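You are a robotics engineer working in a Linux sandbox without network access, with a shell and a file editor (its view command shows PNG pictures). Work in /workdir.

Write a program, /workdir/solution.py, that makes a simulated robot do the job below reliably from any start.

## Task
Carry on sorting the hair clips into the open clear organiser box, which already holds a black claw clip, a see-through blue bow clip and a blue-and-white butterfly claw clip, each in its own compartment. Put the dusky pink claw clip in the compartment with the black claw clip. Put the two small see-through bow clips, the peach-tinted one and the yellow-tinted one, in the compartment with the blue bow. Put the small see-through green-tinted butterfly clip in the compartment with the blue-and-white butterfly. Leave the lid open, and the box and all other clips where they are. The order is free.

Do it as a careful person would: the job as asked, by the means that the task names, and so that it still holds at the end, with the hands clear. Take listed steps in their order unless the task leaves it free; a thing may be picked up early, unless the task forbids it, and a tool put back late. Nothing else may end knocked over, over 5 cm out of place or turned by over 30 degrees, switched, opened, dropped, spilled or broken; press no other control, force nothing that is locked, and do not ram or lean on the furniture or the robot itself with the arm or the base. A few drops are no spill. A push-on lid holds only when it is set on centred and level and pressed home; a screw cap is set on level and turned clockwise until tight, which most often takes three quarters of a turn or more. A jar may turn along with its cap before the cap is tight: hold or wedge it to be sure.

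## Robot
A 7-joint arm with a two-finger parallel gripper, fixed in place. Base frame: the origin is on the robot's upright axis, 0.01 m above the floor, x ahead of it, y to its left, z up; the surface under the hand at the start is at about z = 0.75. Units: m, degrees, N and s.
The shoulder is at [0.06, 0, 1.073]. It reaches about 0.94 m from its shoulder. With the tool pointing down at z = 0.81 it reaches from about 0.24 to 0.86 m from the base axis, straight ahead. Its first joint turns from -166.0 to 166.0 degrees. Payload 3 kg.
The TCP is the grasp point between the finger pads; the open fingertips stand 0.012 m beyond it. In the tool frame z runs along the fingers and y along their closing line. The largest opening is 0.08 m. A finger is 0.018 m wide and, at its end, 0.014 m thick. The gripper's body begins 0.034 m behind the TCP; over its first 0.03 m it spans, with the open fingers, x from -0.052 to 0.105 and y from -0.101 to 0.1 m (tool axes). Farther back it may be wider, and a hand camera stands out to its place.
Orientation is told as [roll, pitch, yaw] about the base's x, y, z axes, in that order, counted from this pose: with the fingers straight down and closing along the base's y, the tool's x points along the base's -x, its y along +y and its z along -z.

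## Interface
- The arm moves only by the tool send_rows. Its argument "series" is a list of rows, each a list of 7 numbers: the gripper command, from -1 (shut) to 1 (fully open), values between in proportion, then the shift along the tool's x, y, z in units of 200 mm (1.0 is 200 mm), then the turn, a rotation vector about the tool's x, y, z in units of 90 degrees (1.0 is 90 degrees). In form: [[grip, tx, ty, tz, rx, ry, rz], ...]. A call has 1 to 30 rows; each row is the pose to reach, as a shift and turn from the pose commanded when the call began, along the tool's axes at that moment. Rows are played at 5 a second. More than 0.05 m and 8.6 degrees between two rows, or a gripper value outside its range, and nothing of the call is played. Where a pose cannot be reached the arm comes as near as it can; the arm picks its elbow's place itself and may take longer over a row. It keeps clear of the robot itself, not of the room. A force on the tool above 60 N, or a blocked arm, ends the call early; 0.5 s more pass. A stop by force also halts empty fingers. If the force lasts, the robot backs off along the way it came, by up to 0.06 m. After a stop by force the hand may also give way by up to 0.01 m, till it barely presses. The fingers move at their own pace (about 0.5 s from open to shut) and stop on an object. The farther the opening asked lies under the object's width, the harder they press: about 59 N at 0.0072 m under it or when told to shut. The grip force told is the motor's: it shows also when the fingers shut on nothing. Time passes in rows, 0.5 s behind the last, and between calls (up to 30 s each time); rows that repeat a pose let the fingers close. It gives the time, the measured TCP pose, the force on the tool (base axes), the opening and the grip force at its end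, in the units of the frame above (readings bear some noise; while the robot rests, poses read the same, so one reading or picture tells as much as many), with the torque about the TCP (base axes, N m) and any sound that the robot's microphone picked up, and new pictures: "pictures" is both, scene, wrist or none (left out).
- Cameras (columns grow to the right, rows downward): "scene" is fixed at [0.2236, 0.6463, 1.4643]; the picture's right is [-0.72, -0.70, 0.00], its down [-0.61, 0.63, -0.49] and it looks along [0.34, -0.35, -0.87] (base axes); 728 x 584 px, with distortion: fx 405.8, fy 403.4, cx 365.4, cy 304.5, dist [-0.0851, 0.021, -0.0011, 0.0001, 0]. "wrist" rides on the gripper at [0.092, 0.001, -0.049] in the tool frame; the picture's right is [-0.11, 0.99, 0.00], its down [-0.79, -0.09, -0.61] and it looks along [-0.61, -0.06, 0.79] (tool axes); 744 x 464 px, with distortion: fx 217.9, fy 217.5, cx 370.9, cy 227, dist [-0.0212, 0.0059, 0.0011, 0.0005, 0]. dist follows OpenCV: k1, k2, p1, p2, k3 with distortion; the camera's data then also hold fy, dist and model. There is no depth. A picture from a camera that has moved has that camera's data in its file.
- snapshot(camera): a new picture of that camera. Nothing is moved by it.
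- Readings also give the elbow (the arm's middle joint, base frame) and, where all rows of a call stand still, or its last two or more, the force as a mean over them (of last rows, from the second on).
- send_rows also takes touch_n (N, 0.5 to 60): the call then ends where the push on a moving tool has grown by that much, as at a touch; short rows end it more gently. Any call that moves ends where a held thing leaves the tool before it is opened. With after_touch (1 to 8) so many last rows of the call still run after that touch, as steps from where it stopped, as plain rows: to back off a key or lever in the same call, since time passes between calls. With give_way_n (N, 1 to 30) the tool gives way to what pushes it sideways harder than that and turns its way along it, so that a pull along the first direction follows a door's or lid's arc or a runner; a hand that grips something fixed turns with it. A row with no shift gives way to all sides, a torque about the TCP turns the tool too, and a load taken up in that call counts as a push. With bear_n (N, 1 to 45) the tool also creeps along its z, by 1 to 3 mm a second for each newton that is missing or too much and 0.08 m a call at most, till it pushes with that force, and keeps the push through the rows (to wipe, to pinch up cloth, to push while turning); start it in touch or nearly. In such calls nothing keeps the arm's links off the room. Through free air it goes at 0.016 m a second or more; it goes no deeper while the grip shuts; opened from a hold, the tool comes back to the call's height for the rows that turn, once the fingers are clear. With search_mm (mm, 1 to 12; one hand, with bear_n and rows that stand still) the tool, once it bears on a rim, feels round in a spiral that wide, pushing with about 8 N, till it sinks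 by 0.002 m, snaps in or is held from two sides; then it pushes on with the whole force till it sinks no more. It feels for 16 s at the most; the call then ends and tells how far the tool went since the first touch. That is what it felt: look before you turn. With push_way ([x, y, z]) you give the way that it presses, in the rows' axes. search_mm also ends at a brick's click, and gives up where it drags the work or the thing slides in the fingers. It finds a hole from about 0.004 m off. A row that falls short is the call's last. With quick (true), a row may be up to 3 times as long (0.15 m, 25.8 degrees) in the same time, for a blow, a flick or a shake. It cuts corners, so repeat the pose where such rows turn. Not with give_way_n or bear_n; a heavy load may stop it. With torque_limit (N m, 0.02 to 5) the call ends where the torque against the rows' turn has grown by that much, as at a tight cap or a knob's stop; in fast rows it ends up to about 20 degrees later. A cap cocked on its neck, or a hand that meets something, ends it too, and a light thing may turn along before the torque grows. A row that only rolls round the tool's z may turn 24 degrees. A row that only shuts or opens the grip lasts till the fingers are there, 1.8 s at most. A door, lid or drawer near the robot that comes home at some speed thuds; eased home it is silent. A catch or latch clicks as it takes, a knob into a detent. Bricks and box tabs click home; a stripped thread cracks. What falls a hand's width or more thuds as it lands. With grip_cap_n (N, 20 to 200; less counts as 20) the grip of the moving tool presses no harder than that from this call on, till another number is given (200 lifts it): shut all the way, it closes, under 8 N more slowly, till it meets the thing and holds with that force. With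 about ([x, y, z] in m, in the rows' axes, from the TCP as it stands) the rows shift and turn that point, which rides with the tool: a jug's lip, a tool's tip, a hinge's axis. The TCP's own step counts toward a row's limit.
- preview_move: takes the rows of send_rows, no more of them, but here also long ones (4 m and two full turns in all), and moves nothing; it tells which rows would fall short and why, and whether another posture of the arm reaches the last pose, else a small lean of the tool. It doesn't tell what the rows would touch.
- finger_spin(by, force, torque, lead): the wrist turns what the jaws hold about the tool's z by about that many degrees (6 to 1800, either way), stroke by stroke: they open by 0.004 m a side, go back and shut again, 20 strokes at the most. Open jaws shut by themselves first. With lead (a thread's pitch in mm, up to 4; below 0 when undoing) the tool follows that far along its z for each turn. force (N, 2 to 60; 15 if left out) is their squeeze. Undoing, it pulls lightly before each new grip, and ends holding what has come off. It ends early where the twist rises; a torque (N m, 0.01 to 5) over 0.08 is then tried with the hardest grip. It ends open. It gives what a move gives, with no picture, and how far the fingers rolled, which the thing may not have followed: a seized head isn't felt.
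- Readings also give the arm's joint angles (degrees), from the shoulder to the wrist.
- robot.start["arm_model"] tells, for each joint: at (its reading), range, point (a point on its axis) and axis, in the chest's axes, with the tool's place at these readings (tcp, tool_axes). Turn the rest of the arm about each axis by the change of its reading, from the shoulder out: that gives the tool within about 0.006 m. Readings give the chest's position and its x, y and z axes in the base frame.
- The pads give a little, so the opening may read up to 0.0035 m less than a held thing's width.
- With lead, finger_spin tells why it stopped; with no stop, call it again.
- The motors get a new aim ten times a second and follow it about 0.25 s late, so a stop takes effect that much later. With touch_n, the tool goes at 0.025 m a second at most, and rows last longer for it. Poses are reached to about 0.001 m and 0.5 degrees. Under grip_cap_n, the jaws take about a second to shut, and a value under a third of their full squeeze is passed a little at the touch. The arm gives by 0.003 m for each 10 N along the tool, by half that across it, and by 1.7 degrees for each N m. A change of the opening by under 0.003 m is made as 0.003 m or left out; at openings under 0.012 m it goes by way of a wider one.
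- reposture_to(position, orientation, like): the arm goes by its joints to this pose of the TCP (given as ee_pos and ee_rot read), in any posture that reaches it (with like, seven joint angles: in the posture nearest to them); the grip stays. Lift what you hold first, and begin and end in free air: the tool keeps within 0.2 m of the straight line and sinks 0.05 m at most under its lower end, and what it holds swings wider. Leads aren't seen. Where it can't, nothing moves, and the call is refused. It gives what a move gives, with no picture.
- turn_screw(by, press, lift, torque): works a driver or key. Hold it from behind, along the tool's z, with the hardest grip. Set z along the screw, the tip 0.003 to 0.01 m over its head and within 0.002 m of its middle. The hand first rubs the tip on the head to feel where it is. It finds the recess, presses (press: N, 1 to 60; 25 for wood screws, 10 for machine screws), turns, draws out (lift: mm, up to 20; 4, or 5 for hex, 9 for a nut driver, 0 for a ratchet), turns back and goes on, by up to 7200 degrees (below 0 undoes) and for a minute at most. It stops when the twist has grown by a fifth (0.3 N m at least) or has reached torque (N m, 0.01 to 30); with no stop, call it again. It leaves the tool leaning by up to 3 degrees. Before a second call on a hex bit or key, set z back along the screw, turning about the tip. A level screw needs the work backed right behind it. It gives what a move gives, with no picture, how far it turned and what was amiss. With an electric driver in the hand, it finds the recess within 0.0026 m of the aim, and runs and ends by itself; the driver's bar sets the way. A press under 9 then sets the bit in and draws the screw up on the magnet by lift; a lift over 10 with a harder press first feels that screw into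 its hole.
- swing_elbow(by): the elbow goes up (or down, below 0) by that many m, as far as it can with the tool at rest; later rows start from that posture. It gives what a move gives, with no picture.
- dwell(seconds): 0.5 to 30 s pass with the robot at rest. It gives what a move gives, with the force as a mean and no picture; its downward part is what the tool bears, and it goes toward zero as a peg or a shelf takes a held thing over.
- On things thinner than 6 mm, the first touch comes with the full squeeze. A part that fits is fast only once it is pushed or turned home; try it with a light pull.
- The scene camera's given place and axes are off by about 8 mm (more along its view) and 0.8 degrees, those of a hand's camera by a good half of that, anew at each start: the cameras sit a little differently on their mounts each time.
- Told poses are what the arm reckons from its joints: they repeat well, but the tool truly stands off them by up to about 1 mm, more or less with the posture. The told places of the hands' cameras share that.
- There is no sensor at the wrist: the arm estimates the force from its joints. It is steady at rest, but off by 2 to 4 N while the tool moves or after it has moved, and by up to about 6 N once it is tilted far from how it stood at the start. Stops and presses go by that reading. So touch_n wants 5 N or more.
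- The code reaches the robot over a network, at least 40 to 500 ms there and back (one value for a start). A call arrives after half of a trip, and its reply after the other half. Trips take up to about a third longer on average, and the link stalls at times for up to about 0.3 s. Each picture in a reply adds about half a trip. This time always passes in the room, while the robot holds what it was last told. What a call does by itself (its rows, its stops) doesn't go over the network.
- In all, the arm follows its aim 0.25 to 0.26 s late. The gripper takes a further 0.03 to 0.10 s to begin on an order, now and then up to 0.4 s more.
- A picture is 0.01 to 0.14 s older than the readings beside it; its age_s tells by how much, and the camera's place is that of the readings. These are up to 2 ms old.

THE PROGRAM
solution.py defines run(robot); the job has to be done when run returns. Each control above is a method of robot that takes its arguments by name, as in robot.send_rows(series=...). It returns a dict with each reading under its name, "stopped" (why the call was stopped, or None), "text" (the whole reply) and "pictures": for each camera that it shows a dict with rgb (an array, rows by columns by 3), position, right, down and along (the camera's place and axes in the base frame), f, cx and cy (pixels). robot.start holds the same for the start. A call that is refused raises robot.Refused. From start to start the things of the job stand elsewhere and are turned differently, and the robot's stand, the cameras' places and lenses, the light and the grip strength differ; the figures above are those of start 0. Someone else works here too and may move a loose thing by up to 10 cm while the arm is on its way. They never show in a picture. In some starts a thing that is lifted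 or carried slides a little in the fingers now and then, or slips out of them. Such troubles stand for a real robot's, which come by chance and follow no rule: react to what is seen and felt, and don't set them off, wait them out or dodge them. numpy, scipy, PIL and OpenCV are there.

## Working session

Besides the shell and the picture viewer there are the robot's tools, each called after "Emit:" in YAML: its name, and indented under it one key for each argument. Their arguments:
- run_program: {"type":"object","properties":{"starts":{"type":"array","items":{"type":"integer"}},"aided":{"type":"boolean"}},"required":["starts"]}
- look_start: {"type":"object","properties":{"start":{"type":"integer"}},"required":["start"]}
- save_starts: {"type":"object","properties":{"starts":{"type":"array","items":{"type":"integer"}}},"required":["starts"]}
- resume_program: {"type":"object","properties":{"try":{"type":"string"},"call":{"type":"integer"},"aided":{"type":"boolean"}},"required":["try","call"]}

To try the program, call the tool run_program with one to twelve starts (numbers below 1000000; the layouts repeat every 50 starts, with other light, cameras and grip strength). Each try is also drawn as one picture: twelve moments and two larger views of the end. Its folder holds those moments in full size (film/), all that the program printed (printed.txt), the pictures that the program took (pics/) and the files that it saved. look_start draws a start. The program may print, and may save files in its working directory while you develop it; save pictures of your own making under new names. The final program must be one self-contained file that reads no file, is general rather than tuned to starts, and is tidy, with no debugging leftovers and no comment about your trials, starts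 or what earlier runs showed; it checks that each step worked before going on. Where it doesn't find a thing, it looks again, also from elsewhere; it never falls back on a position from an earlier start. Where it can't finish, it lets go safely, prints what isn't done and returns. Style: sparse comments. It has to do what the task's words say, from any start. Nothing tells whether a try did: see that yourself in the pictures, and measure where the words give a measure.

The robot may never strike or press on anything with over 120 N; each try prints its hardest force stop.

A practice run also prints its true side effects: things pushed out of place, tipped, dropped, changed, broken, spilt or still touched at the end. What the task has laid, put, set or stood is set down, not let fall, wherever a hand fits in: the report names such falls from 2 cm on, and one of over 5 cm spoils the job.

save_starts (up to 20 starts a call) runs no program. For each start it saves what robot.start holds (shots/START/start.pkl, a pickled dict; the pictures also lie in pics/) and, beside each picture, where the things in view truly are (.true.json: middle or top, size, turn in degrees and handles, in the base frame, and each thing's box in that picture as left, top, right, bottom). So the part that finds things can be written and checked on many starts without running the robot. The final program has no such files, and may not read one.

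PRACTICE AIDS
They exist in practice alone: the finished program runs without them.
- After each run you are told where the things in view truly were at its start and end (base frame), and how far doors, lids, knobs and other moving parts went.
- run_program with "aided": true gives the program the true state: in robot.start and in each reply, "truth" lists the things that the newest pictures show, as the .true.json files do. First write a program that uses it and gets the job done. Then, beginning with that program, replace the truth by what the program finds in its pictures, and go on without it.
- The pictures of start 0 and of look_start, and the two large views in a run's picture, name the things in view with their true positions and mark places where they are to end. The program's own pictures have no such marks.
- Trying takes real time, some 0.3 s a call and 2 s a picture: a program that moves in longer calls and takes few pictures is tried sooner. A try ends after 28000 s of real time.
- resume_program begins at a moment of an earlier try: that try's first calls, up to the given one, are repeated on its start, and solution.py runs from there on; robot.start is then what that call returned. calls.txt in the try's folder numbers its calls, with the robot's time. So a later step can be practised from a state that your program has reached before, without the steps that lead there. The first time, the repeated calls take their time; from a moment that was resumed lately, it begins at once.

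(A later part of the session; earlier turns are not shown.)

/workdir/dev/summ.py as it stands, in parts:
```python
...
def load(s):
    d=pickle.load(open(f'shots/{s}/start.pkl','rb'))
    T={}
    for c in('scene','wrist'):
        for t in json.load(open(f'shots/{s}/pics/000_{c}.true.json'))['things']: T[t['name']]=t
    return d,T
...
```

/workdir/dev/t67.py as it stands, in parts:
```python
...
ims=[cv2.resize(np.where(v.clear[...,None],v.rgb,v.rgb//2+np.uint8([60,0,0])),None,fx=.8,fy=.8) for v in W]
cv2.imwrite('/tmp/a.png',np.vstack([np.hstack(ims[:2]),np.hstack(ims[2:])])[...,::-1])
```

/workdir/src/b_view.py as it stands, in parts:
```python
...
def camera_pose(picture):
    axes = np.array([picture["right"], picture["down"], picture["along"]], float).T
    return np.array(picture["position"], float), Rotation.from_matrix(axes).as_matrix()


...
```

```bash
cd /workdir
for s in 40 41 42; do ls runs/050_start$s runs/050_start$s/film; ls runs/050_start$s/pics | tail -12; done
```

```text
runs/050_start40:
calls.txt
film
film.png
pics
printed.txt
solution.py

runs/050_start40/film:
00_0s.png
01_36s.png
02_64s.png
03_95s.png
04_124s.png
05_167s.png
06_226s.png
07_282s.png
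08_350s.png
09_443s.png
10_548s.png
11_669s.png
378_wrist.json
378_wrist.png
380_wrist.json
380_wrist.png
382_wrist.json
382_wrist.png
384_wrist.json
384_wrist.png
394_wrist.json
394_wrist.png
405_wrist.json
405_wrist.png
runs/050_start41:
calls.txt
film
film.png
pics
printed.txt
solution.py

runs/050_start41/film:
00_0s.png
01_30s.png
02_43s.png
03_62s.png
04_83s.png
05_104s.png
06_116s.png
07_140s.png
08_171s.png
09_212s.png
10_239s.png
11_273s.png
147_wrist.json
147_wrist.png
149_wrist.json
149_wrist.png
151_wrist.json
151_wrist.png
153_wrist.json
153_wrist.png
163_wrist.json
163_wrist.png
176_wrist.json
176_wrist.png
runs/050_start42:
calls.txt
film
film.png
pics
printed.txt
solution.py

runs/050_start42/film:
00_0s.png
01_33s.png
02_63s.png
03_87s.png
04_119s.png
05_159s.png
06_218s.png
07_270s.png
08_340s.png
09_433s.png
10_535s.png
11_639s.png
324_wrist.json
324_wrist.png
326_wrist.json
326_wrist.png
328_wrist.json
328_wrist.png
330_wrist.json
330_wrist.png
341_wrist.json
341_wrist.png
353_wrist.json
353_wrist.png
```

View /workdir/runs/050_start40/film.png

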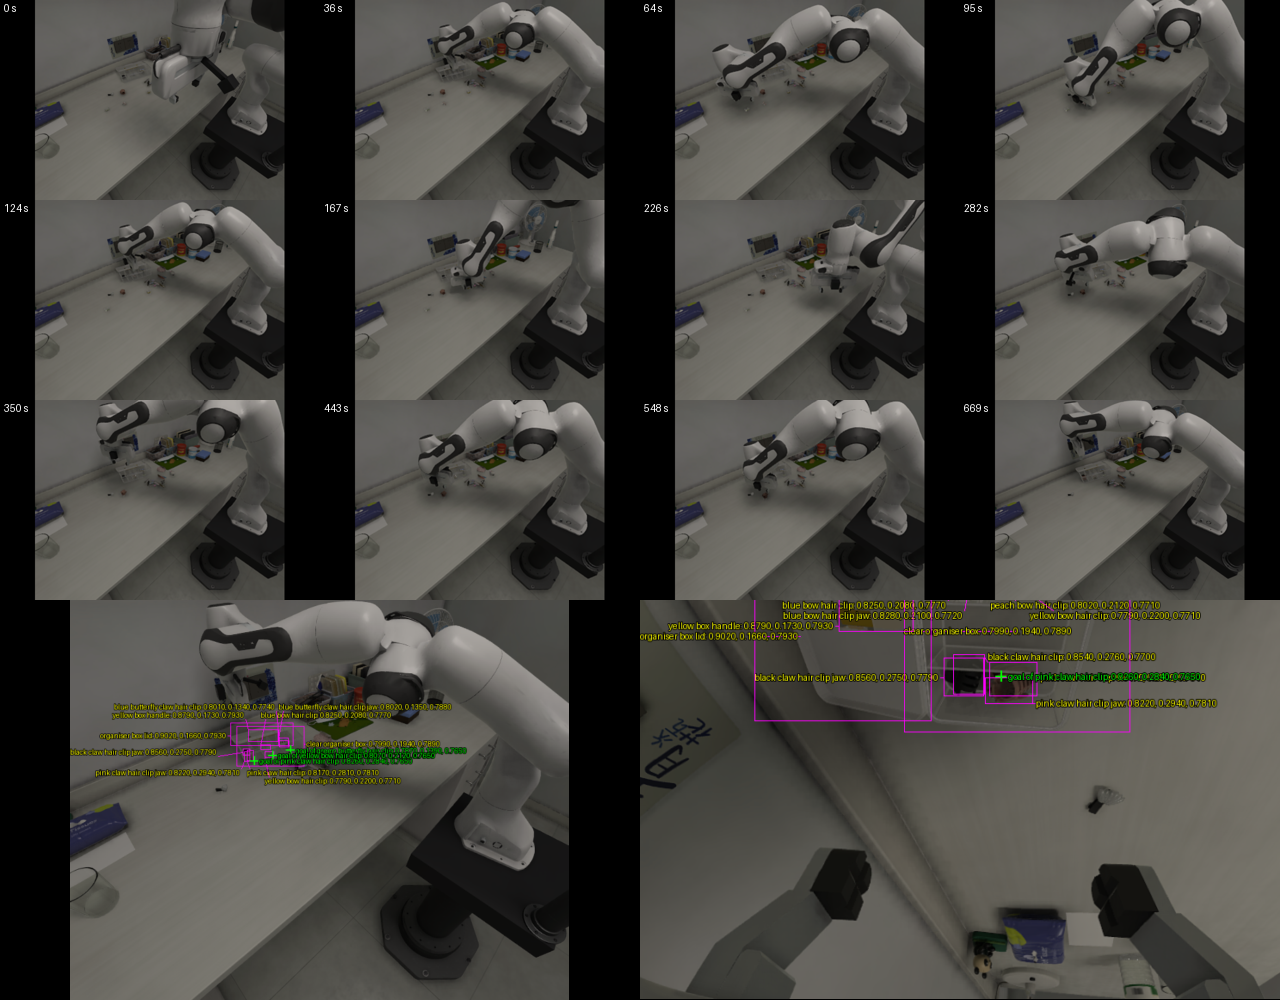

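```bash
cd /workdir && cat runs/050_start40/pics/405_wrist.json | head -c 900; cat > dev/fifth.py <<'E'
import sys, glob, json, cv2, numpy as np
def crops(run, p, yaw):
    out=[]
    for f in sorted(glob.glob(f'runs/{run}/pics/*_wrist.json')):
        c=json.load(open(f))
        pos=np.array(c['position']); R=np.array([c['right'],c['down'],c['along']])
        d=np.array(p)-pos
        q=R@d
        if q[2]<0.05 or np.linalg.norm(d)>0.24 or np.hypot(*d[:2])>0.6*abs(d[2]): continue
        a=np.radians(yaw); u=np.array([np.cos(a),np.sin(a),0]); v=np.array([-np.sin(a),np.cos(a),0])
        U,V=np.meshgrid(np.linspace(-.035,.035,210),np.linspace(.06,-.06,360))
        P=np.array(p)+U[...,None]*u+V[...,None]*v+[0,0,.005]
        Q=(P-pos)@R.T
        x=Q[...,0]/Q[...,2]; y=Q[...,1]/Q[...,2]; r2=x*x+y*y
        k=c['dist']; s=1+k[0]*r2+k[1]*r2*r2
        fx=c.get('f',c.get('fx'))
        X=(fx*x*s+c['cx']).astype('f4'); Y=(c['fy']*y*s+c['cy']).astype('f4')
        im=cv2.imread(f[:-5]+'.png')
        if Y[180,105]<0 or Y[180,105]>im.shape[0]: continue
        t=cv2.remap(im,X,Y,cv2.INTER_CUBIC).astype('f4')
        t=np.clip(t*(170/np.median(t.reshape(-1,3),0).clip(20)),0,255).astype('u1')
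        cv2.putText(t,run[-2:]+' #'+f.split('/')[-1][:3],(4,16),0,.5,(0,0,255),1)
        out.append(t)
    return out
rows=[]
for spec in sys.argv[1:]:
    run,x,y,z,yaw=spec.split(',')
    o=crops(run,[float(x),float(y),float(z)],float(yaw))
    o=[o[0]]+o[-5:]
    while len(o)<6:o.append(np.zeros_like(o[0]))
    rows.append(np.hstack(o))
cv2.imwrite('/tmp/a.png',np.vstack(rows))
E
python dev/fifth.py 050_start40,0.787,0.139,0.765,-105 050_start41,0.802,-0.064,0.77,-100 050_start42,0.69,-0.351,0.773,-140
```

```text
{"position": [0.8012, 0.1982, 0.9026], "right": [-0.9569, 0.2597, -0.1306], "down": [0.1074, 0.7335, 0.6711], "along": [0.2701, 0.6281, -0.7297], "f": 320.0, "cx": 382.2, "cy": 218.1, "fy": 319.4, "dist": [-0.0166, -0.0141, -0.0, -0.0002, 0], "model": "radial", "age_s": 0.021}
```

View /tmp/a.png

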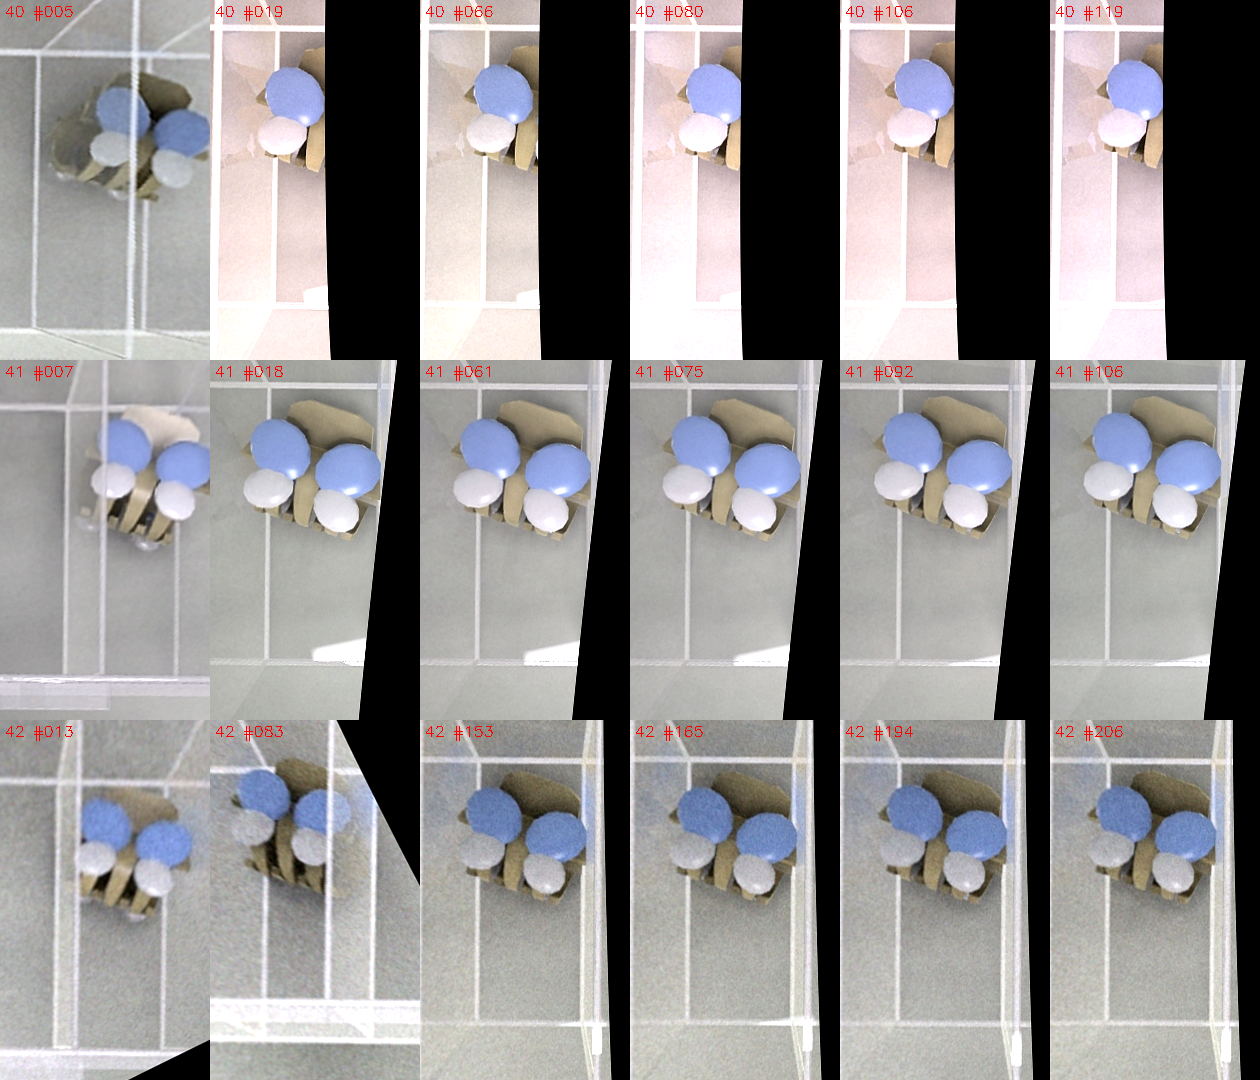

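```bash
cd /workdir && sed -i 's/ or np.hypot(\*d\[:2\])>0.6\*abs(d\[2\])//' dev/fifth.py && python dev/fifth.py 050_start40,0.787,0.139,0.765,-105 050_start41,0.802,-0.064,0.77,-100 050_start42,0.69,-0.351,0.773,-140
```

```text
(no output)
```

View /tmp/a.png

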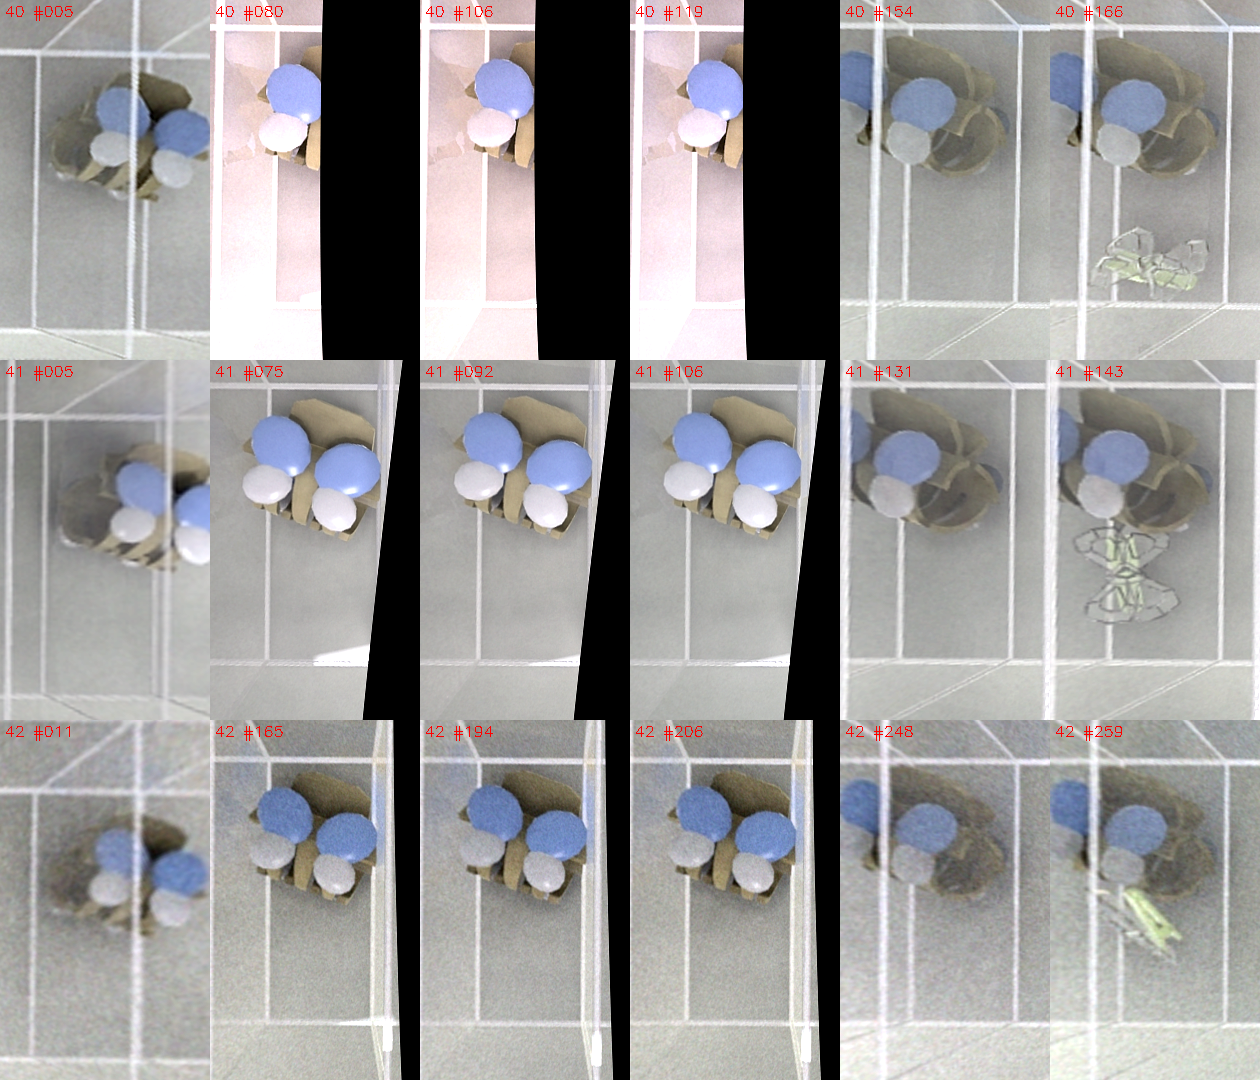

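```bash
cd /workdir && cat > dev/t70.py <<'E'
import numpy as np
# start: yaw, first, third, fifth, claw, peach, yellow, green, blue bow yaw
D={
40:(-105,(.826,.284,.765),(.807,.212,.765),(.787,.139,.765),(.817,.281,.781),(.802,.212,.771),(.779,.22,.771),None,-113),
41:(-100,(.829,.084,.77),(.815,.01,.77),(.802,-.064,.77),(.819,.084,.781),(.805,.014,.776),(.806,.008,.787),None,-106),
42:(-140,(.805,-.256,.773),(.747,-.303,.773),(.69,-.351,.773),(.794,-.255,.789),(.743,-.299,.779),(.749,-.286,.79),None,-149),
43:(-100,(.8,.242,.773),(.787,.168,.773),(.774,.095,.773),(.793,.241,.779),(.774,.176,.78),(.77,.167,.785),(.748,.096,.779),-107),
44:(-87,(.766,.209,.763),(.77,.134,.763),(.773,.059,.763),(.756,.206,.773),(.762,.138,.769),(.773,.138,.779),(.756,.064,.768),-95),
45:(-164,(.27,-.713,.755),(.198,-.735,.755),(.127,-.756,.755),(.266,-.708,.762),(.198,-.725,.762),(.2,-.727,.77),(.123,-.741,.762),-171),
46:(-80,(.726,.315,.762),(.739,.241,.762),(.752,.167,.762),(.718,.312,.768),(.729,.242,.769),(.731,.235,.779),(.719,.16,.767),-89),
47:(-86,(.786,.179,.757),(.791,.104,.757),(.796,.029,.757),(.78,.176,.763),(.786,.105,.762),(.775,.109,.769),(.766,.028,.762),-90),
48:(-89,(.79,.27,.755),(.791,.195,.755),(.792,.12,.755),(.784,.269,.761),(.781,.198,.761),(.785,.188,.77),(.775,.113,.768),-98),
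49:(-98,(.809,.233,.754),(.799,.159,.754),(.788,.085,.754),(.799,.233,.761),(.794,.161,.762),(.769,.163,.761),(.773,.084,.768),-98)}
print('mm from compartment middle (across, along, above floor); limits +-18, +-47, rim 52')
for s,(y,a,b,c,cl,p,ye,g,bb) in D.items():
    t=np.radians(y);R=np.array([[np.cos(t),np.sin(t),0],[-np.sin(t),np.cos(t),0],[0,0,1]])
    f=lambda q,h:'(in picture)' if q is None else str(np.round(R@(np.array(q)-h)*1e3).astype(int).tolist())
    print(s,'claw',f(cl,a),'peach',f(p,b),'yellow',f(ye,b),'green',f(g,c),'blue bow vs box',bb-y)
E
python dev/t70.py; head -3 runs/050_start40/calls.txt | cut -c1-250; grep -n -i 'force\|stop' runs/050_start40/calls.txt | grep -v -i touch | cut -c1-250 | head
```

```text
mm from compartment middle (across, along, above floor); limits +-18, +-47, rim 52
40 claw [5, -8, 16] peach [1, -5, 6] yellow [0, -29, 6] green (in picture) blue bow vs box -8
41 claw [2, -10, 11] peach [-2, -11, 6] yellow [4, -9, 17] green (in picture) blue bow vs box -6
42 claw [8, -8, 16] peach [0, -6, 6] yellow [-12, -12, 17] green (in picture) blue bow vs box -9
43 claw [2, -7, 6] peach [-6, -14, 7] yellow [4, -17, 12] green [4, -26, 6] blue bow vs box -7
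44 claw [2, -10, 10] peach [-4, -8, 6] yellow [-4, 3, 16] green [-6, -17, 5] blue bow vs box -8
45 claw [2, -6, 7] peach [-3, -10, 7] yellow [-4, -7, 15] green [0, -16, 7] blue bow vs box -7
46 claw [2, -8, 6] peach [-3, -10, 7] yellow [5, -9, 17] green [1, -34, 5] blue bow vs box -9
47 claw [3, -6, 6] peach [-1, -5, 5] yellow [-6, -16, 12] green [-1, -30, 5] blue bow vs box -4
48 claw [1, -6, 6] peach [-3, -10, 6] yellow [7, -6, 15] green [7, -17, 13] blue bow vs box -9
49 claw [1, -10, 7] peach [-1, -5, 8] yellow [0, -30, 7] green [3, -15, 14] blue bow vs box 0
1 4.7 s send_rows
2 5.0 s snapshot
3 13.2 s send_rows
```

```bash
cd /workdir && cmp solution.py runs/050_start49/solution.py && echo "same as tried"; grep -n '^import\|^from' solution.py; grep -n '#' solution.py; grep -n 'print(' solution.py; grep -n -i '\bstart [0-9]\|\brun [0-9]\|trial\|debug\|todo' solution.py; sed -n 1,25p solution.py; tail -120 solution.py
```

```text
same as tried
2:import collections
3:import contextlib
4:import functools
5:import itertools
7:import cv2
8:import numpy as np
9:from scipy import ndimage
10:from scipy.optimize import least_squares
11:from scipy.spatial.transform import Rotation
22:# Where to look for clips from: distance from the shoulder's axis, swing from the box, spin of the hand.
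73:# ---------------------------------------------------------------- pictures
107:        self.widest = radii[(radii * self.gain(radii ** 2)).argmax()] ** 2  # beyond this the lens model folds back
193:# ---------------------------------------------------------------- the arm
353:# ---------------------------------------------------------------- the box
532:# ---------------------------------------------------------------- the clips
535:# One wing's bright edge line in mm, from the knot outward; the other wing is its mirror image.
545:# The bar's tint against the desk (redness, blueness): bare, and through a wing.
551:# How a clip can rest: its roll about the bar, and the height of its knot.
739:            weights *= np.minimum(np.abs(MIDDLES - MIDDLES[k]) / (2 * PITCH), 1)  # a clip also shows next door
762:# ---------------------------------------------------------------- room for the hand
877:# ---------------------------------------------------------------- the job
883:# Ways into a compartment, as shift and twist. A claw that lay on its other side slants the other way.
1003:        if -0.08 < margin <= 0 and lead.trust == LIKELY:  # glare can spoil a match from one side
1240:        print("Trying again:", setback)
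1281:            print("Trying again:", setback)
1298:        print("Stopping:", reason)
1304:        print(f"Not done: the {name} clip was not seen to end in its compartment.")
"""Sort four hair clips into the compartments of the organiser box that hold their like."""
import collections
import contextlib
import functools
import itertools

import cv2
import numpy as np
from scipy import ndimage
from scipy.optimize import least_squares
from scipy.spatial.transform import Rotation

UP = np.array([0.0, 0.0, 1.0])
TOOL_DOWN = np.diag([-1.0, 1.0, -1.0])
SHOULDER = np.array([0.06, 0.0, 1.073])
TIP = 0.012
DESK_HEIGHTS = np.arange(0.742, 0.78, 0.004)
HOVER = 0.085
CARRY = 0.038
CLAW_GRIP, CLAW_WAIST = 0.021, 0.012
FRONT = -0.11
# Where to look for clips from: distance from the shoulder's axis, swing from the box, spin of the hand.
SURVEYS = [[(0.5, -22, 90), (0.52, 3, 90), (0.55, 28, 90), (0.76, 30, 90), (0.76, 12, 90)],
           [(0.78, 18, -90), (0.76, 36, -90), (0.56, 36, -90), (0.58, 16, -90), (0.42, 20, -90), (0.48, -8, -90)],
           [(0.48, -30, 0), (0.42, 0, 0), (0.44, 30, 0), (0.62, 36, 0), (0.62, 12, 0), (0.78, 14, 0), (0.78, 32, 0)]]
        self.carry(*self.box_pose(slot.middle, FRONT, slot.hang + CARRY, slot.lean))
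        arm.rise(self.box.centre[2] + slot.high)
        self.box_untouched = False
        with contextlib.suppress(Slip):
            self.leave_in(slot)
        before, self.floors[slot.middle] = self.floors[slot.middle], self.floor_of(slot)
        change = difference(before, self.floors[slot.middle])[26:75, 38:59].max()
        self.lift_clear()
        if change < (0.48 if name == BUTTERFLY else 0.57):
            arm.move(*self.box_pose(slot.middle, FRONT, max(slot.high, HOVER), slot.lean))
            raise Setback("the clip does not show in its compartment")
        self.left.remove(name)
        self.failed_grasps.clear()

    def fetch(self, clip, views):
        """Puts the clip away or, where the hand can't take it squarely, on a better place: a new lead."""
        grasp, closeness = choose_grasp(clip, self.box, views, self.failed_grasps)
        if closeness > 0.05 and len(views) == 2:
            grasp, _ = choose_grasp(clip, self.box, views + self.views_from_above(clip.middle), self.failed_grasps)
        if grasp.square:
            self.pick(clip, grasp)
            self.put_in(clip.name)
            return []
        place = open_place(clip.middle, self.box, self.two_views(clip.middle, 0.2, 0.05))
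        self.pick(clip, grasp)
        self.shift(place)
        self.failed_grasps.pop()
        return [Lead(place, [clip.name], LIKELY)]

    def hopeless(self, place):
        return (sum(apart(place, end) < 0.01 for end in self.dead_ends) > 1
                or sum(apart(place, grasp.tcp) < 0.015 for grasp in self.failed_grasps) > 7)

    def follow(self, lead):
        """Deals with one lead, and returns the leads that come of it."""
        still_open = []
        try:
            clip, views = self.inspect(lead)
            if clip is None:
                return self.look_around(lead) if lead.trust >= LIKELY else []
            still_open = [] if clip.name in lead.names else [lead]
            if self.hopeless(clip.middle):
                return []
            can_wait = clip.name == BUTTERFLY and self.box_untouched and len(lead.names) > 1
            lead = Lead(clip.middle, [clip.name], max(lead.trust, LIKELY))
            return [lead] if can_wait else self.fetch(clip, views) + still_open
        except DeadEnd as setback:
            self.dead_ends.append(lead.place)
            self.recover(setback)
            return still_open
        except Setback as setback:
            return [lead._replace(place=self.recover(setback))] + still_open

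    def recover(self, setback):
        """Frees the hand, and tells where to look for the clip."""
        print("Trying again:", setback)
        self.free_hand()
        place = self.arm.tcp
        if isinstance(setback, BoxAmiss):
            self.remeasure_box()
        return place

    def free_hand(self):
        """Puts back what is still held, and lifts the hand clear."""
        arm, grasp = self.arm, self.taken_from
        with contextlib.suppress(Setback):
            if arm.holding():
                arm.rise(self.box.centre[2] + HOVER + 0.005)
                self.carry(grasp.tcp + CARRY * UP, grasp.angles)
                self.set_down(grasp.tcp, grasp.angles)
        with contextlib.suppress(Setback):
            self.lift_clear()

    def urgency(self, lead):
        """A bow goes in first, while the hand can reach deepest into its compartment."""
        return lead.trust == LAST_RESORT, min(self.left.index(name) for name in lead.names if name in self.left)

    def work_off(self, leads):
        for _ in range(60):
            leads = sorted((lead for lead in leads if set(lead.names) & set(self.left)), key=self.urgency)
            if not leads:
                return
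            leads = self.follow(leads[0]) + leads[1:]

    def get_bearings(self):
        self.find_box()
        self.arm.jaws(0.03)
        self.floors = {slot.middle: self.look_in(slot) for slot in map(self.slot_for, (CLAW, BOWS[0], BUTTERFLY))}
        self.lift_clear()
        self.pile = self.box.point([0.01, FRONT - 0.025, WING_HEIGHT])
        self.pile_views = self.two_views(self.pile, 0.13, 0.03)

    def do(self):
        try:
            self.get_bearings()
        except Setback as setback:
            print("Trying again:", setback)
            self.arm.jaws(0.08)
            self.get_bearings()
        for search in self.searches():
            try:
                self.work_off(search())
            except Setback as setback:
                self.recover(setback)
            if not self.left:
                return


def run(robot):
    job = Job(robot)
    try:
        job.do()
    except (GiveUp, Setback, robot.Refused) as reason:
        print("Stopping:", reason)
    if job.box:
        with contextlib.suppress(GiveUp, Setback, robot.Refused):
            job.free_hand()
            job.arm.rise(job.box.centre[2] + 0.2)
    for name in job.left:
        print(f"Not done: the {name} clip was not seen to end in its compartment.")
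```

```bash
cd /workdir && cmp solution.py dev/final_v4.py && echo final
```

```text
final
```

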